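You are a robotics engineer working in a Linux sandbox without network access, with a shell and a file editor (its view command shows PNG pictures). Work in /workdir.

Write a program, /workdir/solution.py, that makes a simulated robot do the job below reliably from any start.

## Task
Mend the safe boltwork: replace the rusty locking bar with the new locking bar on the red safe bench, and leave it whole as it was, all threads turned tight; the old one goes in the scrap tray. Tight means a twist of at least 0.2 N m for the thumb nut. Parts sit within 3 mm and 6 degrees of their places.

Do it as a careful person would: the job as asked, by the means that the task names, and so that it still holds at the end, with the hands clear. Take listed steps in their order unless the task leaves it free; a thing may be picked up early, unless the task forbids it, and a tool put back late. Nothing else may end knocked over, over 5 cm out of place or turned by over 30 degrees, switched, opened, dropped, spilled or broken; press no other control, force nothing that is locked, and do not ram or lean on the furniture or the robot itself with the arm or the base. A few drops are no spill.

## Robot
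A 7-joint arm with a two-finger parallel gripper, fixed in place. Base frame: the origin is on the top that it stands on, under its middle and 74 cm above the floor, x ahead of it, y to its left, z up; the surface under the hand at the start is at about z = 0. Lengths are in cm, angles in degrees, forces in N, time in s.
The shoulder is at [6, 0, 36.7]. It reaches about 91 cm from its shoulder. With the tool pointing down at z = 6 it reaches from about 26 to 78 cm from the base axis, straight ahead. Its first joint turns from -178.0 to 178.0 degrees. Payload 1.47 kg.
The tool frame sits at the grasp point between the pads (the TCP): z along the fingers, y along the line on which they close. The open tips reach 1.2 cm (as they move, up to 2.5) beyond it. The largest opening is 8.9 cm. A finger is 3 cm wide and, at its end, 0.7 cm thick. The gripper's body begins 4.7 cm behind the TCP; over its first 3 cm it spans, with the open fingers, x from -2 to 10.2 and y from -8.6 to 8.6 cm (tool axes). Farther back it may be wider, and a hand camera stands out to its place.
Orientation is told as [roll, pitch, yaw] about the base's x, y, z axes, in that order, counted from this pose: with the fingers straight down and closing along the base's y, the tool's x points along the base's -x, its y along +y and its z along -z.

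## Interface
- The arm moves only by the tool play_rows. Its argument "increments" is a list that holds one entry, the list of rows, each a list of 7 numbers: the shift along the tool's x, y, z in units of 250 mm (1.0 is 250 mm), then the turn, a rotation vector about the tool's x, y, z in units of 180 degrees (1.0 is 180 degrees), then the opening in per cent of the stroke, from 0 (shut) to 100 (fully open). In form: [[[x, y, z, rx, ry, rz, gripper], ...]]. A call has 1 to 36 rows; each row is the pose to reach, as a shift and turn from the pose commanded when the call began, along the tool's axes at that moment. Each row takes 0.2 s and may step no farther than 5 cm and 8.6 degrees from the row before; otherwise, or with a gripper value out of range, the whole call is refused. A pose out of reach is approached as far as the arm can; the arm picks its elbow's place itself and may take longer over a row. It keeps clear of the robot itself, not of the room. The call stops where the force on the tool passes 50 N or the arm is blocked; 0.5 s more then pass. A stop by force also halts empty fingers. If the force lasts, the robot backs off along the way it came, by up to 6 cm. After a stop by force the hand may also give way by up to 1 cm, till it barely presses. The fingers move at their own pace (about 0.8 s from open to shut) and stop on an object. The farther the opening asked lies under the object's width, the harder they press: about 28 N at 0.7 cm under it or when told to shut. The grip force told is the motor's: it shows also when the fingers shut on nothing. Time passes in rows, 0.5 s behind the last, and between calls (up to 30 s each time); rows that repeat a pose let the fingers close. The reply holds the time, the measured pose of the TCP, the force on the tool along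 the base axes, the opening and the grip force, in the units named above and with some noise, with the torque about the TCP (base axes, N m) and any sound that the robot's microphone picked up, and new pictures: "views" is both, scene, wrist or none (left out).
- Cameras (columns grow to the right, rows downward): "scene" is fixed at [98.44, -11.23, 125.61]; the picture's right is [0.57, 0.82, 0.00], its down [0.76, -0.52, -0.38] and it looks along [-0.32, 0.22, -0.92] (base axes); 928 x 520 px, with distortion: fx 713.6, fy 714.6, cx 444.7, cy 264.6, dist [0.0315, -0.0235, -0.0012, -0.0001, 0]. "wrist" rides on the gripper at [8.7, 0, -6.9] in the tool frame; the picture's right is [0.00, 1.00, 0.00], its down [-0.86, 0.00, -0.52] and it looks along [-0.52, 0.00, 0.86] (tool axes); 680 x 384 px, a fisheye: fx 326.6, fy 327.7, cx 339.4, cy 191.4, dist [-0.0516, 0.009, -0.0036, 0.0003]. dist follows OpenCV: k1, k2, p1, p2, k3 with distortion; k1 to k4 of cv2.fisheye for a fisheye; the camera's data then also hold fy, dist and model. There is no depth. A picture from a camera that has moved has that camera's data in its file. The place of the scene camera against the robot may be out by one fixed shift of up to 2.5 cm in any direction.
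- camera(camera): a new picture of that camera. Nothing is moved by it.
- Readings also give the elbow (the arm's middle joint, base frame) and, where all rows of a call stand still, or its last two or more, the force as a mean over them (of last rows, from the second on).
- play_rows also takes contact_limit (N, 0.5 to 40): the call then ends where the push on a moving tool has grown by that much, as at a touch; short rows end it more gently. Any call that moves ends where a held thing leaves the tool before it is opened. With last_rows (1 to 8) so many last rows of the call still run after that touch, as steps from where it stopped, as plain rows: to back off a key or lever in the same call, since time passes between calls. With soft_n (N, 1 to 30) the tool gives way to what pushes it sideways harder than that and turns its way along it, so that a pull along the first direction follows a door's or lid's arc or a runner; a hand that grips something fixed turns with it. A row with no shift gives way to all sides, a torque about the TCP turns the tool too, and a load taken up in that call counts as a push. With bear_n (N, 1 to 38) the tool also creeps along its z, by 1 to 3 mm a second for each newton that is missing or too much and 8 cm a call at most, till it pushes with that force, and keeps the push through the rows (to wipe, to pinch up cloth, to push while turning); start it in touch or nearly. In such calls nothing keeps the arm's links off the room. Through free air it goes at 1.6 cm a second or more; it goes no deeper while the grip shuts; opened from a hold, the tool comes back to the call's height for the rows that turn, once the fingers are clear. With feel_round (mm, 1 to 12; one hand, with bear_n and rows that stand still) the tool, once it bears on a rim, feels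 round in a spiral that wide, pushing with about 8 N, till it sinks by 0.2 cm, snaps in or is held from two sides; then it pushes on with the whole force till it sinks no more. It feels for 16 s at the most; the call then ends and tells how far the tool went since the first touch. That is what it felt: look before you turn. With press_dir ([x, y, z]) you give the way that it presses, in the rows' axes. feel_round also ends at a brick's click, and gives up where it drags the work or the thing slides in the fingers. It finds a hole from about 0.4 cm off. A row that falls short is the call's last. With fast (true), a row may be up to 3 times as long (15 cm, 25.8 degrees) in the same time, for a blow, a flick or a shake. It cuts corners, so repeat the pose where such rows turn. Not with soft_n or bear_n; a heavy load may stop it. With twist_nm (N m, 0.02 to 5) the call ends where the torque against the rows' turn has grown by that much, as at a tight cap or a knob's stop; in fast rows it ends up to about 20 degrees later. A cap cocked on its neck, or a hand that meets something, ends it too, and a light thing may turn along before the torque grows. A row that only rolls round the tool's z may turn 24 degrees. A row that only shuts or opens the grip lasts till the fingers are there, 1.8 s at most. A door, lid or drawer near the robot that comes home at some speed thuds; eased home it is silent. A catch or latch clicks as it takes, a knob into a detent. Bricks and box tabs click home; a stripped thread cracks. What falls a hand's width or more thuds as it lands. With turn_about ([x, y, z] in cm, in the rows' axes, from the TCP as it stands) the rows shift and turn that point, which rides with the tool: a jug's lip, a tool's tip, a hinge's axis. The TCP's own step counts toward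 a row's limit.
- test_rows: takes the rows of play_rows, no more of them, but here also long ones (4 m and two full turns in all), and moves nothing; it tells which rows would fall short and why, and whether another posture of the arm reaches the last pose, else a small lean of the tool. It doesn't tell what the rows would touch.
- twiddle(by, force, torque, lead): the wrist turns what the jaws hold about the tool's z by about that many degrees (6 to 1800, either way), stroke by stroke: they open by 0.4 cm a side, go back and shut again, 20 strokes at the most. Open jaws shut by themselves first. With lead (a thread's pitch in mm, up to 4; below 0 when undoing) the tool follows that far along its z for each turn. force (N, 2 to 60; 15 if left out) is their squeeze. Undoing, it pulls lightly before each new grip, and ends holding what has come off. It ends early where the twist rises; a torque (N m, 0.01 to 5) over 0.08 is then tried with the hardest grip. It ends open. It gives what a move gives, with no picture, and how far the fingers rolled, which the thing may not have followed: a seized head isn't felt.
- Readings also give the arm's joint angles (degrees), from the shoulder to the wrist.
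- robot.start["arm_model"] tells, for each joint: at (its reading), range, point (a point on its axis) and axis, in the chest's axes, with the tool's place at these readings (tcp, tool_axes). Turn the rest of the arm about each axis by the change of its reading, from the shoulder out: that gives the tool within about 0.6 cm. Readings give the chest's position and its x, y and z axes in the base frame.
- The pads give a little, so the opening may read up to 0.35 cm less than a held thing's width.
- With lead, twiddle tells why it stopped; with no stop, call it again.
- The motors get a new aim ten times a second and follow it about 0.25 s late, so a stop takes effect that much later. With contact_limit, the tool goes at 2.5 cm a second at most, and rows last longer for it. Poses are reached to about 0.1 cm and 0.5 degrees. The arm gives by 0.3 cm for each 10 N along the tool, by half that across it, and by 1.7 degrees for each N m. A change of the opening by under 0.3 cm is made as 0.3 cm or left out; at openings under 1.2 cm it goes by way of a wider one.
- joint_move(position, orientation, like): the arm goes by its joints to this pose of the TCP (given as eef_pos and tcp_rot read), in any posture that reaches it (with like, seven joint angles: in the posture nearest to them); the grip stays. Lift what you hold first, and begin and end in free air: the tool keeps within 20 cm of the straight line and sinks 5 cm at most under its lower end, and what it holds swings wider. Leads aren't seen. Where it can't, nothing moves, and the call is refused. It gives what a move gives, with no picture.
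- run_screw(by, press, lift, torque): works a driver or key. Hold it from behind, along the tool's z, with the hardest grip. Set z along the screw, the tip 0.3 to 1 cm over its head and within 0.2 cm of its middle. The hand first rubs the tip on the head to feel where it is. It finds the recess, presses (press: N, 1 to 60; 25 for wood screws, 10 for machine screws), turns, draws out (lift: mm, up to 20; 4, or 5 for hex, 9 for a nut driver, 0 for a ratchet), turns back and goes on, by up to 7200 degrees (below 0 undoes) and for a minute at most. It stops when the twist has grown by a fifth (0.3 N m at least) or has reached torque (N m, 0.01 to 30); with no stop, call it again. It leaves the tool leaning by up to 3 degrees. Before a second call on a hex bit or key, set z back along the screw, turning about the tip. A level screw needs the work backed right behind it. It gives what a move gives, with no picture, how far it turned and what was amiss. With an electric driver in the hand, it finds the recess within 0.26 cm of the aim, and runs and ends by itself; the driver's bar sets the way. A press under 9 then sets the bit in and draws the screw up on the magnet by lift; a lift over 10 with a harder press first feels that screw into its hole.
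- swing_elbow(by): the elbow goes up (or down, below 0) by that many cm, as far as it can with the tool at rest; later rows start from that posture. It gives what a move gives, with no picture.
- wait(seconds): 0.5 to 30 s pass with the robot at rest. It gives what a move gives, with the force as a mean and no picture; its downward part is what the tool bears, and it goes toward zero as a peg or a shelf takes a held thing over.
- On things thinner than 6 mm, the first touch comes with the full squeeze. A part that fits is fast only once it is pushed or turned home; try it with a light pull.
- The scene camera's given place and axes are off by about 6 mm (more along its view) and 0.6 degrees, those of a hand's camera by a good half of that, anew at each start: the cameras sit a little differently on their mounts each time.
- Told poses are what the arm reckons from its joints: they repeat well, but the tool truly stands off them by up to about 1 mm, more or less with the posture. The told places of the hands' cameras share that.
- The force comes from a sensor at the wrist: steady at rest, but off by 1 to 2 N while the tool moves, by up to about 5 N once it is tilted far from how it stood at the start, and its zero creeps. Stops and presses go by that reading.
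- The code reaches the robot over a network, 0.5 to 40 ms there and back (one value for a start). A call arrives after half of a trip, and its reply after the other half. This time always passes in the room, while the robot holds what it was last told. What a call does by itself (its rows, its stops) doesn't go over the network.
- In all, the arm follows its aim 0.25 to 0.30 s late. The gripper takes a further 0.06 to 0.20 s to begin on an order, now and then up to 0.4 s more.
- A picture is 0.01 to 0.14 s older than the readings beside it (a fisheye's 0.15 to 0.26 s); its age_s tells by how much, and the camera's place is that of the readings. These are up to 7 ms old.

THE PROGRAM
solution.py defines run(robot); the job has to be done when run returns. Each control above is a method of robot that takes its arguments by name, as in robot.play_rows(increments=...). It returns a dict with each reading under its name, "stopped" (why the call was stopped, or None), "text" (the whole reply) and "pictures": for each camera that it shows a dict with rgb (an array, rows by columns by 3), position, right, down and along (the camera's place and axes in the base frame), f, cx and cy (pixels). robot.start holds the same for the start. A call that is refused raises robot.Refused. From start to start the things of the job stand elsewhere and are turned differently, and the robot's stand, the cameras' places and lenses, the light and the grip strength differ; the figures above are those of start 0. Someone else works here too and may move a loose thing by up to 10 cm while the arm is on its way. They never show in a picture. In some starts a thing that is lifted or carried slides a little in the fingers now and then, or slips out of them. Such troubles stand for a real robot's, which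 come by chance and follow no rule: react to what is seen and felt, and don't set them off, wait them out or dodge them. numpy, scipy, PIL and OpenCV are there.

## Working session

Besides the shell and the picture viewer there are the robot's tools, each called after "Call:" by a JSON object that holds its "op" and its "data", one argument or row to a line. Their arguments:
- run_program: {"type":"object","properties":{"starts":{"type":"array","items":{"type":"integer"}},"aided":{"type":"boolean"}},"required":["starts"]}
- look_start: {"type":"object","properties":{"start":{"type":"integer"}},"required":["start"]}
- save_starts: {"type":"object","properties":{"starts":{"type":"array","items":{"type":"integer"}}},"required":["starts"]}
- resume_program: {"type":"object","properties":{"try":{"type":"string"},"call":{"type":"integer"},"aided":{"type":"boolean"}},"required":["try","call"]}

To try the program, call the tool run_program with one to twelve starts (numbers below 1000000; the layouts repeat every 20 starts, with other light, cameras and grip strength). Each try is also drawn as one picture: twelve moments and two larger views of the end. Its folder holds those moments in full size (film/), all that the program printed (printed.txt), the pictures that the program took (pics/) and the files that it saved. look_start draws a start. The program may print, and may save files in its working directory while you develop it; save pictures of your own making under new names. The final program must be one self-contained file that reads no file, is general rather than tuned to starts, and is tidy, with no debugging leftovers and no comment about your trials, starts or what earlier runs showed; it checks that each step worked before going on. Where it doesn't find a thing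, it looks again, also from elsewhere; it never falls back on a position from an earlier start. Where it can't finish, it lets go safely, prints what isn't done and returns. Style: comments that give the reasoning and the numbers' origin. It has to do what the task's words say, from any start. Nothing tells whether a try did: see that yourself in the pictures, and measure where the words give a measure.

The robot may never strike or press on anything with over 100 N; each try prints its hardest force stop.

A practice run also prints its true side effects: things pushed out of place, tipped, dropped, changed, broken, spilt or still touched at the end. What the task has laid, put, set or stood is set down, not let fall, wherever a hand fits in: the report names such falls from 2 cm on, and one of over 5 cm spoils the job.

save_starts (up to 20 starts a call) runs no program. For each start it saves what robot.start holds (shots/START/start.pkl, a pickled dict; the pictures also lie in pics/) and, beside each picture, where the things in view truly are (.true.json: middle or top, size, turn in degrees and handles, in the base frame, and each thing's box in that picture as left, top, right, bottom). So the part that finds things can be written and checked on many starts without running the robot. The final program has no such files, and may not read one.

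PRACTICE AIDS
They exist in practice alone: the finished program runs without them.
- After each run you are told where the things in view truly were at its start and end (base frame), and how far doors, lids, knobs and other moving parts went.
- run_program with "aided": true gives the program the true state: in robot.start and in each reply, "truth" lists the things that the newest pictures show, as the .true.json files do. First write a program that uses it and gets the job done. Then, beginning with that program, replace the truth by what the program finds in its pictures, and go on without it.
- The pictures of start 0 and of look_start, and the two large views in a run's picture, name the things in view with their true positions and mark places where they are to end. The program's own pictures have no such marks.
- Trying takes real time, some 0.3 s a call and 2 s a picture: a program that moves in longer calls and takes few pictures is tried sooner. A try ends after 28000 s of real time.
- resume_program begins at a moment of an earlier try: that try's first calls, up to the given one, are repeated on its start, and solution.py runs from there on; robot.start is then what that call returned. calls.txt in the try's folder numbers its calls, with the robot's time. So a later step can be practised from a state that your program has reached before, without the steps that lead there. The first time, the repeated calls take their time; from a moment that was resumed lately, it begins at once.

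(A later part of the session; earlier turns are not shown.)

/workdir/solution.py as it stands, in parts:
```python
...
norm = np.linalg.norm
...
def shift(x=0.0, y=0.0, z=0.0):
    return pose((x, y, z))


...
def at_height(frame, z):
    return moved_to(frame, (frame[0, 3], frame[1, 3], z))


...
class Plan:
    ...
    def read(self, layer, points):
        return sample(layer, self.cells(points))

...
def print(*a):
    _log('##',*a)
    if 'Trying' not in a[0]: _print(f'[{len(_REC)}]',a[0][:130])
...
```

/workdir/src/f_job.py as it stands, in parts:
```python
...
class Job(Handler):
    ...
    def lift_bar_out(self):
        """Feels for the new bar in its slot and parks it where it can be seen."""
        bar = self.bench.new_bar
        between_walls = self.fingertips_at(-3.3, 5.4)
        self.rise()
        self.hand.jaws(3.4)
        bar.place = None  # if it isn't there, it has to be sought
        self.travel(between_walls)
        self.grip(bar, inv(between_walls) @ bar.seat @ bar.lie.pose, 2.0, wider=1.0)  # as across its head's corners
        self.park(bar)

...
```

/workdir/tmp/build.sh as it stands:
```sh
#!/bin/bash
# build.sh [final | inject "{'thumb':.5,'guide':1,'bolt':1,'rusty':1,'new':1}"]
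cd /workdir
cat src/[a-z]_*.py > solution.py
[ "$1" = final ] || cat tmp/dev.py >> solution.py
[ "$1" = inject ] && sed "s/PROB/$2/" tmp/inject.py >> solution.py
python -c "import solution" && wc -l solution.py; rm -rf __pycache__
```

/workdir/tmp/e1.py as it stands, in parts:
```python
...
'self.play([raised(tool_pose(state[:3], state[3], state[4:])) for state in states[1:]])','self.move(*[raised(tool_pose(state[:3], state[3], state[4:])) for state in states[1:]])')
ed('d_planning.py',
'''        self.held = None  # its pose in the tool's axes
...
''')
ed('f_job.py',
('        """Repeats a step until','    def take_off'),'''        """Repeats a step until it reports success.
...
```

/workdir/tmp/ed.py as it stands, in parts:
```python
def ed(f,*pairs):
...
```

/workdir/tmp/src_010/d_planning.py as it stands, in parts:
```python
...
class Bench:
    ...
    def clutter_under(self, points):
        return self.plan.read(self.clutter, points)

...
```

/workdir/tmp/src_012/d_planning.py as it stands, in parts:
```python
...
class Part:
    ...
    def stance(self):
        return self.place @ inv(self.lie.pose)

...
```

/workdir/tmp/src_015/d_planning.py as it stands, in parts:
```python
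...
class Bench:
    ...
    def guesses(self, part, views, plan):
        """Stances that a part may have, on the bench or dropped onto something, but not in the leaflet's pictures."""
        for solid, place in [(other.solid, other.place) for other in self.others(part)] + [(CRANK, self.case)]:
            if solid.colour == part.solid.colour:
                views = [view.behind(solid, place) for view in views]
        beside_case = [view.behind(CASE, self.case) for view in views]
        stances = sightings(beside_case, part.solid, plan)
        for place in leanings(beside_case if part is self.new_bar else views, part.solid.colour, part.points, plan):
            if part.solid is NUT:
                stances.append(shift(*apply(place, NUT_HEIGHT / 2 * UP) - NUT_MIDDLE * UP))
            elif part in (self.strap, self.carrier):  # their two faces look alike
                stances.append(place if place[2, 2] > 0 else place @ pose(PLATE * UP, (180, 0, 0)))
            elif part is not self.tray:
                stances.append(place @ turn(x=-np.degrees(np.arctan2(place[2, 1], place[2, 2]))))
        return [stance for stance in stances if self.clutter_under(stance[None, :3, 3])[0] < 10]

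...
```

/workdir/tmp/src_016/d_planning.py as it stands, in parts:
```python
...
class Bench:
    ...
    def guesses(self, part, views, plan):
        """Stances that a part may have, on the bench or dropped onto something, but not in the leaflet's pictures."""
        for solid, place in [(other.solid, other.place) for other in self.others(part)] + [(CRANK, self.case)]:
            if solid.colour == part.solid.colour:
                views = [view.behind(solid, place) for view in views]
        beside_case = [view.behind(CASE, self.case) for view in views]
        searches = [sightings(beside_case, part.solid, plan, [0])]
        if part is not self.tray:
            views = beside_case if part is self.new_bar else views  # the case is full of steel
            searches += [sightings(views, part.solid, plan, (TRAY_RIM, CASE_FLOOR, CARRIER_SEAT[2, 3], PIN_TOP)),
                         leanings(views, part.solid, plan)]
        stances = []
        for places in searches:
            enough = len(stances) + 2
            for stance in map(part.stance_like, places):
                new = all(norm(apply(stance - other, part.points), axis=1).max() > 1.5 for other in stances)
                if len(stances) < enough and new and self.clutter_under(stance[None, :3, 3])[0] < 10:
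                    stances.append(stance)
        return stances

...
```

```bash
cd /workdir && cat src/e_handling.py; cat tmp/dev.py tmp/inject.py
```

```text
# --------------------------------------------------------------- handling

HOVER = 2.8      # over a seat; the strap then clears the studs, the tallest thing to pass, by 8 mm
NUT_HOVER = 1.6  # a nut has only 6 mm of stud to pass


def overview(point):
    """A pose some 40 up, well over the leaflet, from which the hand camera looks straight down."""
    return viewpoint(point, 0, 50, 25, 0)


class Handler:
    """Finds, picks up and sets down parts."""

    def __init__(self, robot):
        self.hand = Hand(robot)
        self.bench = self.canopy = None

    def raised(self, tool):
        """A pose lifted clear of everything; a part is carried low, so that it can't fall far."""
        points = apply(tool, self.hand.bulk())
        least = CARRYING_HEIGHT if self.hand.load else TRAVEL_HEIGHT
        floor = np.maximum(self.bench.plan.read(self.canopy, points), least)
        return shift(z=max(0, np.max(floor - points[:, 2]))) @ tool

    def rise(self):
        self.canopy = self.bench.canopy(self.hand.load)
        target = self.raised(self.hand.tool)
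        if target[2, 3] > self.hand.tool[2, 3] + 0.4:
            self.hand.reach(target, limit=20)  # a part may rub on its pins

    def travel(self, target):
        hand = self.hand
        self.rise()
        if hand.load:
            here, there = hand.load.place[:3, 3], (target @ hand.load.held)[:3, 3]
            way_out, way_in = (self.bench.way_round(hand.load, *ends) for ends in [(here, there), (there, here)])
            swing, lean = hand.attitude if way_out else swing_and_lean(target)  # no turning over the case
            for place in way_out + way_in[::-1]:
                waypoint = self.raised(tool_pose(place, np.clip(swing, -135, 135), lean))
                hand.cross(within_reach(waypoint, waypoint[:3, 3]), self.raised)
        hand.cross(target, self.raised)
        hand.reach(target)
        hand.reach(target)  # makes up for the last millimetre

    def withdraw(self):
        self.hand.reach(self.hand.tool @ shift(z=-APPROACH), limit=10)

    def look_at(self, point, swing=0, distance=16, pitch=0, aside=0):
        self.rise()
        self.hand.cross(viewpoint(point, swing, distance, pitch, aside), self.raised)
        view, load = self.hand.look(), self.hand.load
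        return view.behind(load.solid, load.place, 12) if load else view

    def spot_case(self):
        """The case's rough pose; the arm swings elsewhere while it hides the case or faces away from it."""
        hand = self.hand
        hand.move(at_height(hand.tool, max(42, hand.tool[2, 3])))  # well over the leaflet
        for angle in (None, 0, 55, -55, 110, -110):
            if angle is not None:
                hand.unfold(overview(apply(turn(z=angle), (55, 0, 0))))
            for camera in ("scene", "wrist"):
                case = find_case(View(hand.robot.camera(camera=camera)["pictures"][camera]))
                if case is not None:
                    return case
        raise Trouble("the boltwork is nowhere to be seen")

    def get_bearings(self):
        """Measures the case's pose, the bench's colour and the hand camera's place."""
        hand = self.hand
        case = self.spot_case()
        hand.unfold(overview(case[:3, 3]))
        view = hand.look()
        hand.wood = view.wood = view.bench_chroma()
        case = find_case(view)
        if case is None:
            raise Trouble("the hand camera doesn't show the boltwork")
        self.bench = Bench(case)
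        views = [self.look_at(apply(case, (-4, 0, 8)), *angles)
                 for angles in [(0, 25, 0), (-80, 16, 0), (-80, 16, 25), (0, 16, 25), (0, 16, 0), (80, 16, 0)]]
        case, hand.correction = calibrate(views, case)
        if likeness(views, CARRIER, case @ CARRIER_SEAT) < 0.5:
            raise Trouble("the close views of the boltwork don't agree")
        self.bench = Bench(case)
        self.survey()
        return True

    def survey(self, swing=0):
        """Looks over the whole bench for all that lies loose."""
        bench = self.bench
        views = [self.look_at(apply(bench.case, (x, y, 0)), swing, 46, 25)
                 for x, y in [(-14, 10), (6, 8), (6, -14), (-14, -18)]]
        for part in bench.parts:
            fitted = part.seat is not None and part.place is not None and bench.seated(part)
            if not (part is self.hand.load or fitted or part.place is not None and bench.confirm(part, views)):
                bench.search(part, views, bench.plan)
        bench.chart(views, self.hand.load)

    def locate(self, part):
        """Measures a part's place from two sides; searches for it if it is gone."""
        hand = self.hand
        if hand.twisted and not hand.load:
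            self.rise()
            hand.cross(overview(self.bench.case[:3, 3]), self.raised)
            hand.unfold(hand.tool)
        distance, aside = (22, 9) if hand.load else (16, 0)  # past what is in the fingers

        def look_round(point, swings, farther=0):
            return [self.look_at(point, swing, distance + farther, aside=np.sign(swing) * aside) for swing in swings]

        for turned in (0, 0, 15, -30, 35):
            if part.place is not None:
                expected = at_height(part.place, min(part.place[2, 3], CASE_TOP))[:3, 3]
                views = look_round(expected, (turned - 40, turned + 40))
                found = self.bench.confirm(part, views)
                if not found:
                    views += look_round(expected * (1, 1, 0.5), (125, 0, -125), 8)
                    found = self.bench.search(part, views, Plan(shift(*expected[:2]), (-20, 20), (-20, 20), 0.25))
                if found and norm(part.place[:3, 3] - expected) < (3 if turned else 1.5):
                    return
                if found:  # but off the pictures' middle, where it is measured less well
                    continue
            self.survey(2 * turned)
        raise Trouble(f"the {part.name} is nowhere to be seen")

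    def grip(self, part, held, width, wider=0.45):
        """Shuts the fingers on a part and checks by their opening that it is between them."""
        hand, opening = self.hand, self.hand.opening
        hand.jaws(0)
        if not -0.45 < hand.width - width < wider:  # the pads give by up to 0.35
            hand.jaws(opening)
            self.withdraw()
            raise Trouble(f"the fingers missed the {part.name}")
        self.hold(part, held, width)

    def hold(self, part, held, width):
        if part.solid is NUT:  # it is round, so its x axis may as well point away from the hand
            away = (0.01, 0, 1) @ held[:3, :3]
            held = held @ turn(z=np.degrees(np.arctan2(away[1], away[0])))
        part.held, part.width, part.place = held, width, self.hand.tool @ held
        self.hand.load, self.hand.opening = part, 0

    def take(self, part, goals=()):
        """Picks up a part that has just been located, in a grip that suits the goals if there is one."""
        hand, bench = self.hand, self.bench
        grip = bench.best_grip(part, goals)
        if grip is None:
            raise Trouble(f"the fingers can't get at the {part.name}")
        tool = part.place @ grip.pose
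        hand.jaws(bench.awkwardness(tool, part, grip.width)[1])
        self.travel(tool @ shift(z=-APPROACH))
        if not bench.unmoved(part, hand.look()):
            raise Trouble(f"the {part.name} is no longer where it was")
        hand.reach(tool)
        # The pads centre the part between them; what the hand has missed by along them remains.
        missed = (inv(hand.tool) @ tool)[:3, 3]
        self.grip(part, shift(missed[0], 0, missed[2]) @ inv(grip.pose), grip.width)
        start = hand.tool
        for offset in bench.way_out(part, apply(start, hand.bulk())):
            hand.reach(shift(*offset) @ start, limit=12)

    def measure_grip(self, part):
        """Sees how a part now sits in the fingers; returns whether it has slid.

        Between flat pads it can only shift along them and turn about the line of closing.
        """
        view, tool = self.hand.look(), self.hand.tool
        pads = tool @ shift(z=fingertip(part.width) - 0.5)
        # A nut is too small for one picture to tell its distance.
        depths = [0] if part.solid is NUT else np.linspace(-0.3, 0.9, 9)
        slides = [pose((x, 0, z), (0, pitch, 0))
                  for x, z, pitch in itertools.product(np.linspace(-1.5, 1.5, 41), depths, np.linspace(-24, 24, 33))]
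        places = pads @ np.array(slides) @ inv(pads) @ part.place
        corners = np.insert(cloud(part.boxes, 50), 3, 1, axis=1).T
        distances = norm((places - part.place) @ corners, axis=1).max(1)
        # The farther a slide, the better it has to fit to be believed; under 3 mm it may be the fit's own error.
        best = np.argmax(edge_strength(view, part.solid, places) - 0.08 * np.sqrt(distances))
        slid = distances[best] > 0.3
        if slid:
            part.place = places[best]
        if part.solid in (STRAP, CARRIER):  # their holes have only a millimetre of play
            part.place = fit_pose([view], part.solid, part.place, (0.15, 0.1, 0.05, 0.5, 1.5, 1), (6, 4, 3, 2), tool)
        part.held = inv(tool) @ part.place
        return slid

    def hover(self, part, goals):
        """Brings the held part to just over the best of what goals() lists, and returns that goal."""
        above = shift(z=NUT_HOVER if part.solid is NUT else HOVER)
        for _ in range(4):
            goal = self.bench.best_goal(part, Grip(inv(part.held), part.width), goals())[1]
            if goal is None:
                raise Trouble(f"the {part.name} can't be put in its place from this grip")
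            self.travel(above @ goal @ inv(part.held))
            if not self.measure_grip(part):
                self.hand.reach(above @ goal @ inv(part.held))
                return goal
        raise Trouble(f"the {part.name} keeps sliding in the fingers")

    def lower(self, part, goal):
        """Lets the held part down until it bears; returns how high it then stands over its goal."""
        if not self.hand.touch_down(HOVER + 1.5):
            raise Trouble(f"nothing bears the {part.name} where it should")
        return part.place[2, 3] - goal[2, 3]

    def press(self, **manner):
        """Bears straight down with 7 N for two seconds, which a part's grip stands without sliding."""
        tool = self.hand.tool
        self.hand.move(*[tool] * 10, bear_n=7, press_dir=(-tool[2, :3]).tolist(), **manner)

    def let_go(self, part):
        opening = self.bench.awkwardness(shift(z=0.3) @ self.hand.tool, part, part.width)[1]
        self.hand.release(opening or part.width + 0.7)
        self.withdraw()

    def lay_down(self, part, goal, floor):
        """Lets go of the held part if it gets down to this floor, or stands on it with a bar's pin of 1.3."""
        self.lower(part, goal)
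        if part.lowest(part.place) > floor + 0.5:
            self.measure_grip(part)
        if part.lowest(part.place) > floor + 1.5:
            return False
        self.let_go(part)
        part.place = pose((*goal[:2, 3], floor - part.lowest(np.eye(4))), (0, 0, yaw_of(goal))) @ part.lie.pose
        return True

    def park(self, part):
        """Sets the held part down on a free place of the bench."""
        if not self.lay_down(part, self.hover(part, lambda: self.bench.parking(part)), 0):
            self.survey()
            raise Trouble(f"the {part.name} came to bear above the bench")


# ---- dev hooks
import pickle as _pk, time as _time, traceback as _tb
np.set_printoptions(precision=2, suppress=True, linewidth=200)
_LOG=[];_REC=[];_S={}
_OFF={'thumb nut':(0,0,-.8),'guide strap':(0,0,-.35),'bolt carrier':(2.55,0,-.35),'locking bar':(0,0,-.65),'rusty locking bar':(0,0,-.65),'scrap tray':(0,0,-1.2)}
_print=print
def _log(*a):
    s=f"[{len(_REC)} {_S.get('t',0):.0f}] "+' '.join(str(round(float(x),2)) if isinstance(x,(float,np.floating)) else str(x) for x in a);_LOG.append(s)
    if _S.get('echo'): _print(s)
def print(*a):
    _log('##',*a)
    if 'Trying' not in a[0]: _print(f'[{len(_REC)}]',a[0][:130])
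class _Robot:
    def __init__(s,r): s.r=r;s.start=r.start;s.Refused=r.Refused
    def __getattr__(s,n):
        def f(**k):
            try: o=getattr(s.r,n)(**k)
            except s.r.Refused as e:
                _REC.append((n,k,str(e)));raise
            d=dict(o);d['pictures']={c:dict(p,rgb=cv2.imencode('.png',np.asarray(p['rgb'],np.uint8))[1]) for c,p in (o.get('pictures') or {}).items()};_REC.append((n,k,d))
            if 'time_s' in o:_S['t']=o['time_s']
            if o.get('pictures'):_S['truth']=o.get('truth')
            st=o.get('stopped')
            if n=='twiddle': _log('twiddle',o.get('fingers rolled'),o['eef_pos'][2],o['width'],st)
            elif st and 'changed by as much' not in st: _log('STOP',n,st.split(';')[0],o.get('width'),o.get('eef_pos'))
            if 'heard' in o['text']: _log('HEARD',o.get('heard'))
            if 'out of reach' in o['text'] and n!='swing_elbow': _log('OUT OF REACH')
            return o
        return f
def _cf(b,T):
    e=inv(b.case)@T;return np.r_[e[:3,3],yaw_of(e),tilt_of(e)].round(1)
def _err(part):
    n=part.name.replace('new ','');c=apply(part.place,-np.array(_OFF[n]))
    T=[t for t in _S.get('truth') or [] if t['name']==n and 'centre' in t]
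    if not T: return ''
    t=min(T,key=lambda t:norm(t['centre']-c));m=2 if n in('scrap tray',) else 1
    return f"err {(c-t['centre']).round(2)} yaw {wrap(m*(yaw_of(part.place)-t['yaw']))/m:.0f} truetilt {t['tilt']}"
def _wrap(cls,name,after):
    f=getattr(cls,name)
    def g(s,*a,**k):
        t=_time.time();r=f(s,*a,**k);_S['dt']=round(_time.time()-t,1);after(s,r,*a);return r
    setattr(cls,name,g)
_wrap(Bench,'refined',lambda s,r,p,v,g,l:(_S.setdefault('sc',[]).append((round(r.merit,2),round(r.score,2),[l is x for x in p.lies].index(True))),len(v)==1 and _log(' check',p.name,_S.pop('sc')[0][1],norm((r.place-p.place)[:3,3]))))
def _tops():
    sc=sorted(_S.pop('sc',[]))[::-1];return ' '.join('%.2f(%.2f)/%d'%x for i,x in enumerate(sc) if x[2] not in [y[2] for y in sc[:i]])
_wrap(Bench,'adopt',lambda s,r,p,v,*a:_log({2:' see',4:' survey',5:' seek'}.get(len(v)),p.name,r,_tops(),*((_cf(s,p.place),_err(p)) if r else ()),_S['dt']))
_wrap(Bench,'best_grip',lambda s,r,p,*g:r and _log(' grip',p.name,r.width,r.pose[:3,3].round(1),'lean',round(tilt_of(p.place@r.pose@DOWN)),np.array(s.awkwardness(p.place@r.pose,p,r.width)),_S['dt']))
_wrap(Handler,'hold',lambda s,r,p,*a:setattr(p,'gripped',p.held))
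_wrap(Bench,'way_out',lambda s,r,*a:r and _log(' way out',r[-1]))
_wrap(Handler,'measure_grip',lambda s,r,p:_log(' held',p.name,'SLID' if r else '',(p.held-p.gripped)[:3,3],'turn',rotvec_of(p.held@inv(p.gripped))[1],_err(p)))
_wrap(Handler,'lower',lambda s,r,p,g:_log(' lower',p.name,r,_cf(s.bench,g)))
_wrap(Hand,'unfold',lambda s,r,*a:_log(' unfold',np.round(s.reading['joint angles'])))
_wrap(Handler,'press',lambda s,r,*a:_log(' pressed',_cf(s.bench,s.hand.load.place)))
_wrap(Job,'pinch_pin',lambda s,r,*a:_log(' pinch',a,r))
_STATES={}
def _state(job):
    b,h=job.bench,job.hand
    return dict(case=b.case,corr=h.correction,wood=h.wood,clutter=b.clutter.astype('f2'),seen=b.seen,places=[(p.place,[p.lie is x for x in p.lies].index(True)) for p in b.parts])
def _restore(job,s):
    b=job.bench=Bench(s['case']);job.hand.correction,job.hand.wood=s['corr'],s['wood'];b.clutter,b.seen=s['clutter'].astype('f4'),s['seen']
    for p,(pl,k) in zip(b.parts,s['places']): p.place,p.lie=pl,p.lies[k]
_steps=Job.steps
def _stepsd(job):
    for i,(n,f) in enumerate(_steps(job)):
        def g(f=f,i=i):
            if i and i not in _STATES: _STATES[i]=(len(_REC),_state(job))
            return f()
        yield n,(g if i else f)
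Job.steps=_stepsd
_run=run
def run(robot):
    try: _run(_Robot(robot))
    except Exception: _print(_tb.format_exc()[-1500:]);_LOG.append(_tb.format_exc())
    open('log.txt','w').write('\n'.join(_LOG)+'\n')
    _b=_pk.dumps(({k:v for k,v in robot.start.items() if k!='pictures'},_REC))
    for i in range(0,len(_b),35000000): open(f'rec.{i//35000000}','wb').write(_b[i:i+35000000])
    _pk.dump(_STATES,open('states.pkl','wb'))

# ---- practice only: opens the fingers somewhere along the first carry of a step
_INJ={'p':PROB,'at':None,'armed':False}
_ins=Job.insist
def _insist(s,step): _INJ['armed']=True;_INJ['job']=s;return _ins(s,step)
Job.insist=_insist
def _held(s,r,part,*h):
    rng=_INJ.setdefault('rng',np.random.default_rng(int(abs(s.bench.case[0,3])*1e4)))
    _INJ['at']=rng.uniform(1,38) if _INJ['armed'] and rng.random()<_INJ['p'].get(part.name.split()[0],0) else None;_INJ['armed']=False
_wrap(Handler,'hold',_held)
def _play(s,**k):
    f=_Robot.__getattr__(s,'play_rows');job=_INJ['job']
    if job.hand.load and _INJ['at'] is not None:
        rows=k['increments'][0];d=np.cumsum(norm(np.diff(np.vstack([[0,0,0],np.array(rows)[:,:3]*25]),axis=0),axis=1))
        if d[-1]>_INJ['at']:
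            i=max(0,int(np.argmax(d>_INJ['at']))-1);w=100*(job.hand.width+1.6)/STROKE
            new=rows[:i]+[r[:6]+[w] for r in rows[i:i+2]];new+=new[-1:]*4+[new[-1][:6]+[0]]*3
            _INJ['at']=None;o=f(increments=[new]);_log('INJECT',job.hand.load.name,apply(inv(job.bench.case),o['eef_pos']).round(1),o['width']);return o
        _INJ['at']-=d[-1]
    return f(**k)
_Robot.play_rows=_play
```

```bash
cd /workdir && ls runs | tail -12; ls -la runs/017_start65 | head -20; cat tmp/lg.sh tmp/calls.py tmp/show.py tmp/replay.py tmp/t17.py tmp/t24.py; grep -n "new locking\|##\|INJECT" runs/017_start65/log.txt | tail -50
```

```text
016_start51
016_start54
016_start55
016_start58
016_start59
016_start61
017_start60
017_start62
017_start63
017_start65
017_start66
017_start67
total 1396
drwxr-xr-x  2 agent agent    4096 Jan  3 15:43 .
drwxr-xr-x 76 agent agent    4096 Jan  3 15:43 ..
-rw-r--r--  1 agent agent   11651 Jan  1  1970 calls.txt
-rw-r--r--  1 agent agent 1275283 Jan  1  1970 film.png
-rw-r--r--  1 agent agent   29852 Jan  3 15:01 log.txt
-rw-r--r--  1 agent agent     137 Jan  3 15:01 printed.txt
-rw-r--r--  1 agent agent   91479 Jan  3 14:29 solution.py
#!/bin/bash
# lg.sh RUN FROM TO [regex]
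awk -v a=$2 -v b=$3 '{c=substr($1,2)+0; if(c>=a&&c<=b) print}' /workdir/runs/$1/log.txt | grep -E "${4:-.}" | sed -E 's/ +/ /g; s/locking //; s/truetilt/tt/; s/\[ /[/g' | cut -c1-170
import sys,glob,pickle,numpy as np
d,a,b=sys.argv[1],int(sys.argv[2]),int(sys.argv[3])
rec=pickle.loads(b''.join(open(f,'rb').read() for f in sorted(glob.glob(f'/workdir/runs/{d}/rec.*'))))[1]
for i in range(a,b+1):
    n,k,o=rec[i-1]
    if isinstance(o,str): print(i,n,o);continue
    if n=='camera': print(i,n);continue
    k=dict(k);r=k.pop('increments',None)
    if r: r=(np.array(r[0][-1])*([25]*3+[180]*3+[.089])).round(1).tolist()
    ex=[l[:120] for l in o['text'].split('\n') if not l.startswith(('joints allow','stopped','mean')) and l.split(':')[0] not in ('time_s','eef_pos','tcp_rot','ft_force','ft_torque','width','grip_force','joint angles','elbow','chest position','chest axes')]
    print(i,n[:4],r,k or '',o['eef_pos'],'F',o['ft_force'],'w',o['width'],o['grip_force'],(o['stopped'] or '').replace('the force on the tool changed by as much as was asked','TOUCH').split(';')[0],ex or '')
# show.py RUN:CALL... : wrist pictures at or just before these calls
from replay import *
ims=[];R={}
for a in sys.argv[1:]:
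    d,c=a.split(':');rec=R.setdefault(d,None) or record(d)[1];R[d]=rec
    i=max(i for i in range(int(c)) if rec[i][0]=='camera');ims.append(cv2.imdecode(list(rec[i][2]['pictures'].values())[0]['rgb'],1)[:,90:590])
mont(ims,3)
import glob,sys
exec(''.join(open(f).read() for f in sorted(glob.glob('/workdir/src/[a-z]_*.py')))+open('/workdir/tmp/dev.py').read())
_src=open('/workdir/tmp/lib.py').read();exec(_src[_src.index('from data'):])
class End(BaseException): pass
def rundir(d): return glob.glob(f'/workdir/runs/{d}')[0]
@functools.lru_cache(maxsize=2)
def record(d): return pickle.loads(b''.join(open(f,'rb').read() for f in sorted(glob.glob(rundir(d)+'/rec.*'))))
def withpics(d,i,o):
    o=dict(o);o['pictures']={c:dict(p,rgb=cv2.imdecode(p['rgb'],1)) for c,p in o['pictures'].items()};return o
class Fake:
    class Refused(Exception): pass
    def __init__(s,d,stop): s.d=d;s.start,s.rec=record(d);s.i=0;s.stop=stop
    def __getattr__(s,n):
        def f(**k):
            if s.i>=min(s.stop,len(s.rec)): raise End
            m,_,o=s.rec[s.i];s.i+=1
            if m!=n: _print('DIVERGED at',s.i,m,n);raise End
            if isinstance(o,str): raise s.Refused(o)
            return withpics(s.d,s.i,o)
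        return f
def replay(d,stop=1e9,echo=False):
    _S['echo']=echo;_REC.clear();job=Job(_Robot(Fake(d,stop)))
    try:
        for n,s in job.steps(): job.insist(s)
    except (End,Trouble): pass
    _S['echo']=True
    return job
def viewat(d,i,job):
    "view of call i (1-based) with the hand put at the reading before it"
    rec=record(d)[1];h=job.hand
    h.reading=[o for n,k,o in rec[:i] if 'eef_pos' in o][-1]
    class R:
        def camera(s,**k): return withpics(d,i,rec[i-1][2])
    r=h.robot;h.robot=R();v=h.look();h.robot=r;return v
P=_print
__all__=[k for k in globals() if not k.startswith('__')]
# recognition of tipped parts on recorded view pairs of an old run
from replay import *
import re,time
def setup(d):
    rec=record(d)[1];cams=[i+1 for i,r in enumerate(rec) if r[0]=='camera' and 'wrist' in r[2]['pictures']]
    job=Job(Fake(d,0));v=viewat(d,cams[0],job);job.hand.wood=v.wood=v.bench_chroma()
    case,job.hand.correction=calibrate([viewat(d,c,job) for c in cams[1:7]],find_case(v));job.bench=Bench(case);return job,rec,cams
if __name__=='__main__':
  _S['echo']=True
  for d in sys.argv[2:]:
    job,rec,cams=setup(d);b=job.bench
    for l in open(rundir(d)+'/log.txt'):
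        m=re.match(r'\[(\d+) \d+\]  see ('+sys.argv[1]+r') True \[.*?\] \[(.*?)\].*truetilt (\d+)',l)
        if not m: continue
        c=int(m[1]);x=np.array(m[3].split(),float);p=[p for p in b.parts if p.name==m[2]][0]
        p.place=b.case@pose(x[:3],(0,0,x[3]));p.lie=p.lies[0];_S['truth']=rec[c-1][2]['truth'];_S['t']=c
        b.recognise(p,[viewat(d,k,job) for k in cams[cams.index(c)-1:cams.index(c)+1]],Plan(shift(*p.place[:2,3]),(-20,20),(-20,20),.25))
# search on recorded views of old runs with all other parts placed from the log
from replay import *
from t17 import *
def state(d,upto):
    job,rec,cams=setup(d);b=job.bench;nut=0;n=0
    for l in open(rundir(d)+'/log.txt'):
        m=re.match(r'\[(\d+) \d+\]  (see|survey|seek) ([a-z ]+) True \S+/(\d).*?\[(.*?)\]',l)
        if not m or int(m[1])>upto: continue
        x=np.array(m[5].split(),float);ps=[p for p in b.parts if p.name==m[3]]
        if len(ps)>1:
            c=apply(b.case,x[:3]);ds=[norm(p.place[:3,3]-c) for p in ps]
            p=ps[int(np.argmin(ds))] if min(ds)<3 else ps[nut]
            nut=ps.index(p)
        else: p=ps[0]
        k=int(m[4]);k+=(p.solid is NUT and k>0 and int(d[:3])<17);p.lie=p.lies[k];p.place=moved_to(b.case@turn(z=x[3])@p.lie.pose,apply(b.case,x[:3]))
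    return job,rec,cams
def last(cams,c,n): i=cams.index(c);return cams[i-n+1:i+1]
if __name__=='__main__':
  _S['echo']=True
  for d,name,cs,guess in [('014_start47','rusty_bar',[(162,2),(170,4),(174,2),(182,4),(186,2),(198,2)],(4,0,9)),('014_start48','carrier',[(319,2),(328,4),(332,2),(340,4),(344,2)],(-16,-11,9)),('014_start48','strap',[(410,2),(414,2)],(-2,-5,9))]:
    job,rec,cams=state(d,cs[0][0]-1);b=job.bench;p=getattr(b,name)
    allv=[]
    for c,n in cs:
        p.place=b.case@shift(*guess);_S['truth']=rec[c-1][2].get('truth');_S['t']=c
        vs=[viewat(d,k,job) for k in last(cams,c,n)]
        if n==2: allv+=vs
        b.search(p,vs,b.plan if n==4 else Plan(shift(*p.place[:2,3]),(-20,20),(-20,20),.25))
    p.place=b.case@shift(*guess);t=time.time()
    b.search(p,allv[:5],Plan(shift(*p.place[:2,3]),(-20,20),(-20,20),.25));P(time.time()-t)
    mont([overlay(v,[(p.solid,p.place)]) for v in allv[:2]],2,f'/workdir/tmp/m_{name}.png') if 0 else 0
122:[317 1285]  survey new locking bar False 0.62(0.62)/2 0.62(0.62)/1 0.50(0.48)/0 2.2
124:[321 1316]  see new locking bar False 0.20(0.20)/2 0.19(0.19)/1 -0.12(0.16)/0 0.3
125:[327 1330]  seek new locking bar False 0.39(0.39)/1 0.37(0.37)/2 0.18(0.21)/0 3.2
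134:[338 1354]  survey new locking bar False 0.49(0.47)/0 0.48(0.48)/1 0.46(0.46)/2 0.5
135:[338 1354]  survey new locking bar False 0.66(0.66)/1 0.59(0.59)/2 0.49(0.47)/0 2.5
137:[338 1354] ## Trying again: a place is out of the arm's reach.
146:[347 1388]  survey new locking bar False 0.22(0.20)/0 0.20(0.20)/2 0.20(0.20)/1 0.5
147:[347 1388]  survey new locking bar False 0.60(0.60)/1 0.58(0.58)/2 0.31(0.59)/0 2.2
149:[351 1419]  see new locking bar False 0.21(0.21)/2 0.18(0.18)/1 0.14(0.12)/0 0.3
150:[357 1433]  seek new locking bar False 0.42(0.42)/1 0.41(0.41)/2 0.13(0.41)/0 3.2
159:[368 1457]  survey new locking bar False 0.52(0.50)/0 0.51(0.51)/2 0.50(0.50)/1 0.4
160:[368 1457]  survey new locking bar False 0.63(0.63)/1 0.61(0.61)/2 0.52(0.50)/0 2.1
162:[372 1487]  see new locking bar False 0.20(0.20)/2 0.16(0.16)/1 -0.02(0.07)/0 0.3
163:[378 1501]  seek new locking bar False 0.39(0.39)/2 0.38(0.38)/1 0.11(0.39)/0 3.0
171:[390 1526]  survey new locking bar False 0.49(0.49)/2 0.48(0.46)/0 0.46(0.46)/1 0.5
172:[390 1526]  survey new locking bar False 0.63(0.63)/1 0.61(0.61)/2 0.48(0.46)/0 2.1
174:[390 1526] ## Trying again: a place is out of the arm's reach.
183:[399 1555]  survey new locking bar False 0.26(0.24)/0 0.24(0.24)/1 0.22(0.22)/2 0.5
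184:[399 1555]  survey new locking bar False 0.62(0.62)/2 0.61(0.61)/1 0.36(0.64)/0 2.2
186:[403 1586]  see new locking bar False 0.22(0.22)/2 0.19(0.19)/1 0.18(0.16)/0 0.3
187:[409 1600]  seek new locking bar False 0.39(0.39)/2 0.38(0.38)/1 0.12(0.40)/0 3.1
195:[420 1624]  survey new locking bar False 0.43(0.43)/2 0.22(0.20)/0 0.20(0.21)/1 0.5
196:[420 1624]  survey new locking bar False 0.65(0.65)/1 0.60(0.60)/2 0.38(0.66)/0 2.1
198:[424 1650]  see new locking bar False 0.21(0.21)/2 0.21(0.21)/1 0.18(0.16)/0 0.3
199:[430 1664]  seek new locking bar False 0.42(0.42)/1 0.39(0.39)/2 0.12(0.40)/0 3.1
207:[441 1688]  survey new locking bar False 0.52(0.52)/2 0.51(0.49)/0 0.49(0.49)/1 0.5
208:[441 1688]  survey new locking bar False 0.67(0.67)/1 0.61(0.61)/2 0.51(0.49)/0 2.1
210:[441 1688] ## Trying again: a place is out of the arm's reach.
219:[450 1717]  survey new locking bar False 0.42(0.42)/2 0.21(0.19)/0 0.19(0.19)/1 0.5
220:[450 1717]  survey new locking bar False 0.60(0.60)/1 0.57(0.57)/2 0.32(0.59)/0 2.1
222:[454 1748]  see new locking bar False 0.20(0.20)/2 0.18(0.18)/1 -0.09(0.15)/0 0.3
223:[460 1762]  seek new locking bar False 0.42(0.42)/1 0.38(0.38)/2 0.14(0.20)/0 3.0
231:[471 1786]  survey new locking bar False 0.48(0.46)/0 0.46(0.46)/1 0.44(0.44)/2 0.5
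232:[471 1786]  survey new locking bar False 0.66(0.66)/1 0.61(0.61)/2 0.46(0.44)/0 2.1
234:[475 1812]  see new locking bar False 0.20(0.20)/2 0.18(0.18)/1 -0.13(0.15)/0 0.3
235:[481 1826]  seek new locking bar False 0.48(0.48)/1 0.44(0.44)/2 0.19(0.47)/0 3.1
243:[493 1852]  survey new locking bar False 0.49(0.47)/0 0.47(0.47)/1 0.45(0.45)/2 0.5
244:[493 1852]  survey new locking bar False 0.61(0.61)/2 0.60(0.60)/1 0.48(0.46)/0 2.2
246:[493 1852] ## Trying again: a place is out of the arm's reach.
255:[502 1881]  survey new locking bar False 0.52(0.52)/2 0.52(0.50)/0 0.47(0.47)/1 0.5
256:[502 1881]  survey new locking bar False 0.62(0.62)/1 0.60(0.60)/2 0.49(0.47)/0 2.1
258:[506 1911]  see new locking bar False 0.21(0.21)/2 0.18(0.18)/1 0.18(0.16)/0 0.3
259:[512 1925]  seek new locking bar False 0.41(0.41)/1 0.39(0.39)/2 0.12(0.40)/0 2.9
267:[523 1948]  survey new locking bar False 0.49(0.47)/0 0.48(0.48)/2 0.47(0.47)/1 0.4
268:[523 1948]  survey new locking bar False 0.63(0.63)/1 0.62(0.62)/2 0.49(0.47)/0 2.4
270:[527 1974]  see new locking bar False 0.22(0.22)/2 0.20(0.20)/1 0.17(0.15)/0 0.4
271:[533 1988]  seek new locking bar False 0.40(0.40)/2 0.38(0.38)/1 0.10(0.38)/0 3.0
279:[545 2013]  survey new locking bar False 0.52(0.52)/2 0.52(0.50)/0 0.50(0.50)/1 0.5
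280:[545 2013]  survey new locking bar False 0.64(0.64)/1 0.62(0.62)/2 0.52(0.50)/0 2.2
282:[545 2013] ## Stopped because a place is out of the arm's reach. Not done: fitting the new bar; refitting the bolt carrier; refitting the guide strap; tightening thumb nut 1; tightening thumb nut 2; checking that the rusty bar is still in the tray.
```

```bash
cd /workdir && tmp/lg.sh 017_start65 240 318 | cut -c1-150; sed -n '255,275p' runs/017_start65/calls.txt | cut -c1-120
```

```text
[245 1067] ## Trying again: the fingers missed the new bar.
[255 1080] survey thumb nut True 1.10(1.10)/1 1.02(1.19)/3 1.00(1.17)/0 1.00(1.00)/2 [5.1 -15.4 0.6 142.6 47. ] err [0.02 -0.17 0.4 ] yaw 102 tt 0 1.3
[255 1080] survey thumb nut False 0.92(0.92)/1 0.83(0.83)/2 0.78(0.90)/3 0.74(0.91)/0 1.6
[255 1080] survey thumb nut True 0.92(0.92)/1 0.88(0.88)/3 0.83(0.83)/2 0.74(0.91)/0 [5.5 -1.2 0.6 -81.1 47. ] err [-0.18 0.12 0.4 ] yaw 118 tt 0 3.6
[255 1080] survey guide strap True 1.14(1.12)/0 [-8.9 -18. -0. -87. 0. ] err [-0.09 -0.03 -0.05] yaw 1 tt 0 0.1
[255 1080] survey bolt carrier False 1.04(1.02)/0 0.1
[255 1080] survey bolt carrier True 1.09(1.07)/0 [-25.8 19.3 -0. 60.2 0. ] err [-0.43 0.02 -0.05] yaw 0 tt 0 0.6
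[255 1080] survey rusty bar False 0.89(0.89)/2 0.87(0.87)/1 0.84(0.97)/0 0.7
[255 1080] survey rusty bar True 0.91(0.91)/1 0.90(0.90)/2 0.85(0.98)/0 [10.5 9.5 1.9 -122.3 89.2] err [-0.22 0.7 -0.17] yaw 180 tt 0 3.5
[255 1080] survey new bar False 0.62(0.62)/2 0.62(0.62)/1 0.35(0.63)/0 2.2
[255 1080] survey scrap tray True 1.38(1.36)/0 [10.6 9.6 -0. 73.7 0. ] 0.1
[264 1113] survey thumb nut True 1.13(1.13)/1 1.10(1.18)/0 0.99(0.99)/2 0.97(1.20)/3 [5.3 -15.2 0.6 162.3 47. ] err [0.11 -0.22 0.4 ] yaw 122 tt 0 1.1
[264 1113] survey thumb nut False 0.88(0.88)/1 0.82(0.82)/2 0.74(0.86)/3 0.71(0.90)/0 1.0
[264 1113] survey thumb nut True 0.89(0.89)/1 0.85(0.85)/3 0.82(0.82)/2 0.72(0.91)/0 [6.1 -1.1 0.6 -122.2 47. ] err [0.1 0.09 0.4 ] yaw 77 tt 0 3.5
[264 1113] survey guide strap True 1.15(1.13)/0 [-9. -18.1 -0. -87. 0. ] err [-0.12 -0.03 -0.05] yaw 1 tt 0 0.1
[264 1113] survey bolt carrier True 1.08(1.06)/0 [-25.8 19.3 -0. 60. 0. ] err [-0.45 0.04 -0.05] yaw -0 tt 0 0.1
[264 1113] survey rusty bar False 0.97(0.99)/0 0.90(0.90)/1 0.89(0.89)/2 1.1
[264 1113] survey rusty bar True 0.97(0.99)/0 0.92(0.92)/2 0.91(0.91)/1 [10.5 9.4 1.5 58.7 0. ] err [-0.11 0.06 0.04] yaw 1 tt 0 3.5
[264 1113] survey new bar False 0.61(0.61)/1 0.60(0.60)/2 0.31(0.59)/0 2.0
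[264 1113] survey scrap tray True 1.38(1.36)/0 [10.6 9.6 -0. 73.7 0. ] 0.1
[273 1141] survey thumb nut True 1.15(1.14)/0 1.11(1.11)/1 0.98(0.98)/2 0.87(1.17)/3 [4.5 -15.1 -0. 161.8 0. ] err [-0.09 -0.08 0. ] yaw 122 tt 0 1.1
[273 1141] survey thumb nut False 0.86(0.86)/1 0.78(0.78)/2 0.76(0.88)/3 0.70(0.87)/0 1.0
[273 1141] survey thumb nut True 0.86(0.86)/1 0.83(0.83)/3 0.78(0.78)/2 0.71(0.87)/0 [5.8 -1.1 0.6 -103.7 47. ] err [0.01 0.15 0.4 ] yaw 95 tt 0 3.4
[273 1141] survey guide strap True 1.15(1.13)/0 [-8.9 -18. -0. -87. 0. ] err [-0.09 -0.01 -0.05] yaw 1 tt 0 0.1
[273 1141] survey bolt carrier False 1.06(1.04)/0 0.1
[273 1141] survey bolt carrier True 1.06(1.04)/0 [-25.8 19.3 -0. 59.7 0. ] err [-0.45 0.07 -0.05] yaw -0 tt 0 0.6
[273 1141] survey rusty bar False 0.89(0.98)/0 0.87(0.87)/2 0.84(0.84)/1 0.7
[273 1141] survey rusty bar True 0.90(0.90)/2 0.89(0.98)/0 0.89(0.89)/1 [10.5 9.5 1.5 -123.1 90. ] err [0.05 -0.5 -0.63] yaw 179 tt 0 3.6
[273 1141] survey new bar False 0.62(0.62)/2 0.61(0.61)/1 0.40(0.63)/0 1.8
[273 1141] survey scrap tray True 1.37(1.35)/0 [10.5 9.4 -0. 73.4 0. ] 0.1
[283 1175] survey thumb nut True 1.13(1.15)/0 1.08(1.08)/1 0.96(0.96)/2 0.93(1.16)/3 [4.5 -14.9 -0. 162. 0. ] err [0.04 0.1 0. ] yaw 122 tt 0 1.1
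[283 1175] survey thumb nut False 0.87(0.87)/1 0.84(0.92)/0 0.80(0.80)/2 0.80(0.94)/3 1.0
[283 1175] survey thumb nut True 0.87(0.87)/1 0.84(0.93)/0 0.80(0.80)/2 0.80(0.94)/3 [5.8 -1. 0.6 -100.4 47. ] err [0.06 0.21 0.4 ] yaw 98 tt 0 4.3
[283 1175] survey guide strap False 1.03(1.01)/0 0.1
[283 1175] survey guide strap True 1.03(1.01)/0 [-8.9 -17.9 -0. -87.4 0. ] err [0.05 0.01 -0.05] yaw 0 tt 0 0.5
[283 1175] survey bolt carrier True 1.22(1.20)/0 [-25.7 19.4 -0. 61. 0. ] err [-0.27 -0.02 -0.05] yaw 1 tt 0 0.1
[283 1175] survey rusty bar False 1.00(1.00)/2 0.99(0.99)/1 0.89(1.08)/0 0.6
[283 1175] survey rusty bar True 1.01(1.01)/2 0.99(0.99)/1 0.89(1.08)/0 [10.6 9.7 2. 59.3 90. ] err [-0.05 0.82 -0.04] yaw 1 tt 0 3.4
[283 1175] survey new bar True 0.89(0.89)/2 0.85(0.83)/0 0.79(0.79)/1 [-37.5 -26.3 5.2 43.3 90. ] err [-39.5 9.29 -1.7 ] yaw 44 tt 0 2.2
[283 1175] survey scrap tray True 1.35(1.33)/0 [10.7 9.8 -0. 73.5 0. ] 0.1
[286 1202] ## Trying again: a place is out of the arm's reach.
[296 1220] survey thumb nut True 1.11(1.11)/1 1.04(1.14)/0 0.98(0.98)/2 0.92(1.15)/3 [4.7 -15.8 0.6 107.8 47. ] err [-0.15 -0.19 0.4 ] yaw 68 tt 0 1.2
[296 1220] survey thumb nut False 0.89(0.89)/1 0.83(0.83)/2 0.74(0.88)/3 0.72(0.88)/0 1.1
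[296 1220] survey thumb nut True 0.89(0.89)/1 0.83(0.83)/2 0.80(0.86)/3 0.72(0.88)/0 [5.7 -1.1 0.6 -96.1 47. ] err [-0.07 0.17 0.4 ] yaw 103 tt 0 4.5
[296 1220] survey guide strap True 1.14(1.12)/0 [-8.9 -18. -0. -87. 0. ] err [-0.1 -0.03 -0.05] yaw 1 tt 0 0.1
[296 1220] survey bolt carrier True 1.08(1.06)/0 [-25.8 19.3 -0. 59.6 0. ] err [-0.5 0.03 -0.05] yaw -1 tt 0 0.1
[296 1220] survey rusty bar False 0.92(0.94)/1 0.91(0.91)/2 0.74(0.96)/0 0.8
[296 1220] survey rusty bar True 0.92(0.94)/1 0.91(0.91)/2 0.78(0.95)/0 [10.5 9.7 1.8 57. 90. ] err [0.16 -0.37 -0.25] yaw -1 tt 0 3.6
[296 1220] survey new bar False 0.52(0.50)/0 0.51(0.51)/2 0.50(0.50)/1 0.5
[296 1220] survey new bar False 0.52(0.50)/0 0.51(0.51)/2 0.50(0.50)/1 2.7
[296 1220] survey scrap tray True 1.36(1.34)/0 [10.6 9.5 -0. 73.8 0. ] 0.2
[300 1247] see new bar False 0.21(0.21)/2 0.20(0.20)/1 0.17(0.15)/0 0.4
[306 1261] seek new bar False 0.41(0.41)/1 0.39(0.39)/2 0.15(0.22)/0 3.1
[317 1285] survey thumb nut True 1.10(1.10)/1 1.01(1.17)/3 0.98(0.98)/2 0.94(1.15)/0 [5.4 -15.1 0.6 173.1 47. ] err [0.19 -0.21 0.4 ] yaw 133 tt 0 1.1
[317 1285] survey thumb nut False 0.91(0.91)/1 0.81(0.81)/2 0.80(0.89)/0 0.67(0.88)/3 1.1
[317 1285] survey thumb nut True 0.91(0.91)/1 0.81(0.81)/2 0.80(0.89)/0 0.77(0.88)/3 [5.6 -1.3 0.6 -89.5 47. ] err [-0.15 0.06 0.4 ] yaw 109 tt 0 3.7
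[317 1285] survey guide strap True 1.13(1.11)/0 [-9. -18. -0. -87.1 0. ] err [-0.12 -0. -0.05] yaw 1 tt 0 0.1
[317 1285] survey bolt carrier False 1.05(1.03)/0 0.1
[317 1285] survey bolt carrier True 1.08(1.06)/0 [-25.7 19.2 -0. 61.7 0. ] err [-0.47 -0.21 -0.05] yaw 2 tt 0 0.6
[317 1285] survey rusty bar False 0.92(0.92)/2 0.92(0.92)/1 0.82(0.96)/0 0.7
[317 1285] survey rusty bar True 0.96(0.97)/1 0.92(0.92)/2 0.88(1.00)/0 [10.5 9.5 1.9 59. 91.2] err [0.08 -0.51 -0.15] yaw 1 tt 0 3.6
[317 1285] survey new bar False 0.51(0.49)/0 0.50(0.50)/2 0.49(0.49)/1 0.5
[317 1285] survey new bar False 0.62(0.62)/2 0.62(0.62)/1 0.50(0.48)/0 2.2
[317 1285] survey scrap tray True 1.37(1.35)/0 [10.6 9.6 -0. 73.7 0. ] 0.1
255 1080.4 s camera
256 1104.6 s play_rows
257 1104.7 s camera
258 1107.1 s play_rows
259 1107.1 s camera
260 1109.7 s play_rows
261 1109.7 s camera
262 1112.1 s play_rows
263 1113.0 s swing_elbow
264 1113.0 s camera
265 1132.6 s play_rows
266 1132.7 s camera
267 1135.0 s play_rows
268 1135.1 s camera
269 1137.7 s play_rows
270 1137.7 s camera
271 1140.1 s play_rows
272 1141.0 s swing_elbow
273 1141.0 s camera
274 1165.6 s play_rows
275 1166.7 s swing_elbow
```

View /workdir/runs/017_start65/film.png

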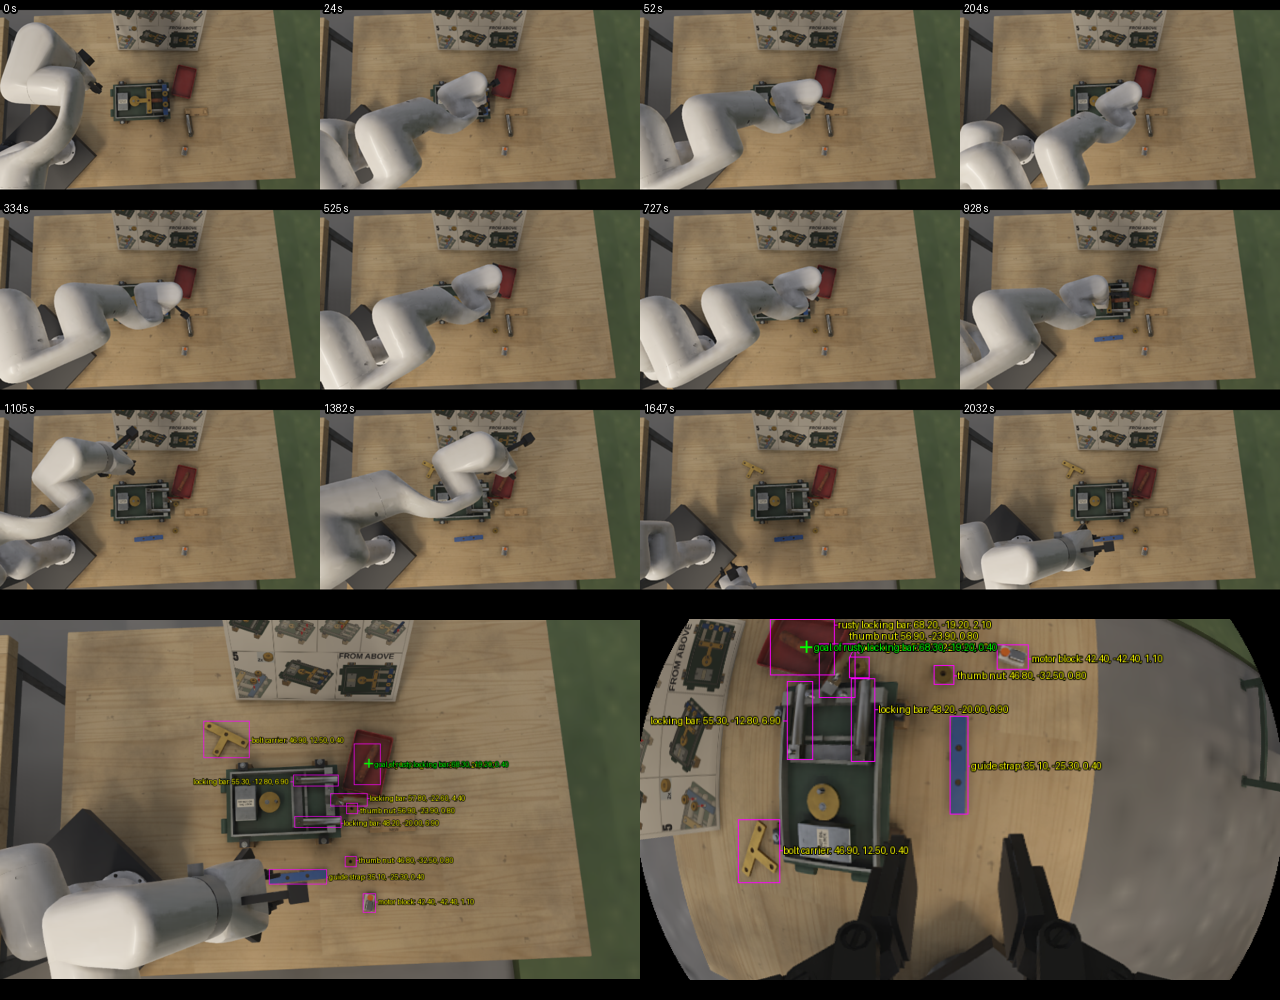

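```bash
cd /workdir && cat tmp/ed.py && cat > /tmp/e.py <<'EOF'
import sys; sys.path.insert(0,'/workdir/tmp')
from ed import ed
ed('f_job.py',
"""        bar.place = None  # if it isn't there, it has to be sought
""",
"""        bar.place = at_height(bar.seat @ shift(x=9), 1)  # if it isn't there, it is sought in front of the slot first
""")
ed('d_planning.py',
"""        \"\"\"Stances that a part may have, on the bench or dropped onto something, but not in the leaflet's pictures.\"\"\"
""",
"""        \"\"\"Stances that a part may have, on the bench or dropped onto something.\"\"\"
""",
"""                if len(stances) < enough and new and self.clutter_under(stance[None, :3, 3])[0] < 10:
""",
"""                # The leaflet's pictures and the robot's grey foot may look like a part.
                possible = self.clutter_under(stance[None, :3, 3])[0] < 10 and norm(stance[:2, 3]) > 22
                if len(stances) < enough and new and possible:
""")
EOF
python /tmp/e.py; tmp/build.sh final; awk 'length>120{print FILENAME": "FNR": "length}' src/*.py
python - <<'EOF'
import ast,re,collections
s=open('/workdir/solution.py').read();t=ast.parse(s)
names=collections.Counter(re.findall(r'[A-Za-z_]\w*',s))
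defs=[]
for n in ast.walk(t):
    if isinstance(n,(ast.FunctionDef,ast.ClassDef)): defs.append(n.name)
    if isinstance(n,ast.Name) and isinstance(n.ctx,ast.Store): defs.append(n.id)
    if isinstance(n,ast.Attribute) and isinstance(n.ctx,ast.Store): defs.append(n.attr)
print('unused',[d for d in set(defs) if names[d]<2])
for n in ast.walk(t):
    if isinstance(n,ast.FunctionDef):
        used={x.id for x in ast.walk(n) if isinstance(x,ast.Name) and isinstance(x.ctx,ast.Load)}
        st={x.id for x in ast.walk(n) if isinstance(x,ast.Name) and isinstance(x.ctx,ast.Store)}|{a.arg for a in n.args.args}
        u=st-used-{'_','self'}
        if u: print(n.name,u)
EOF
```

```text
def ed(f,*pairs):
    p='/workdir/src/'+f if not f.startswith('/') else f;s=open(p).read()
    for a,b in zip(pairs[::2],pairs[1::2]):
        if isinstance(a,tuple):
            assert s.count(a[0])==1,('start',s.count(a[0]),a[0]);i=s.index(a[0]);j=s.index(a[1],i+len(a[0])) if a[1] else len(s);s=s[:i]+b+s[j:]
        else:
            assert s.count(a)==1,(s.count(a),a);s=s.replace(a,b)
    open(p,'w').write(s)
1775 solution.py
src/b_vision.py: 343: 122
src/d_planning.py: 48: 122
unused ['run']
```

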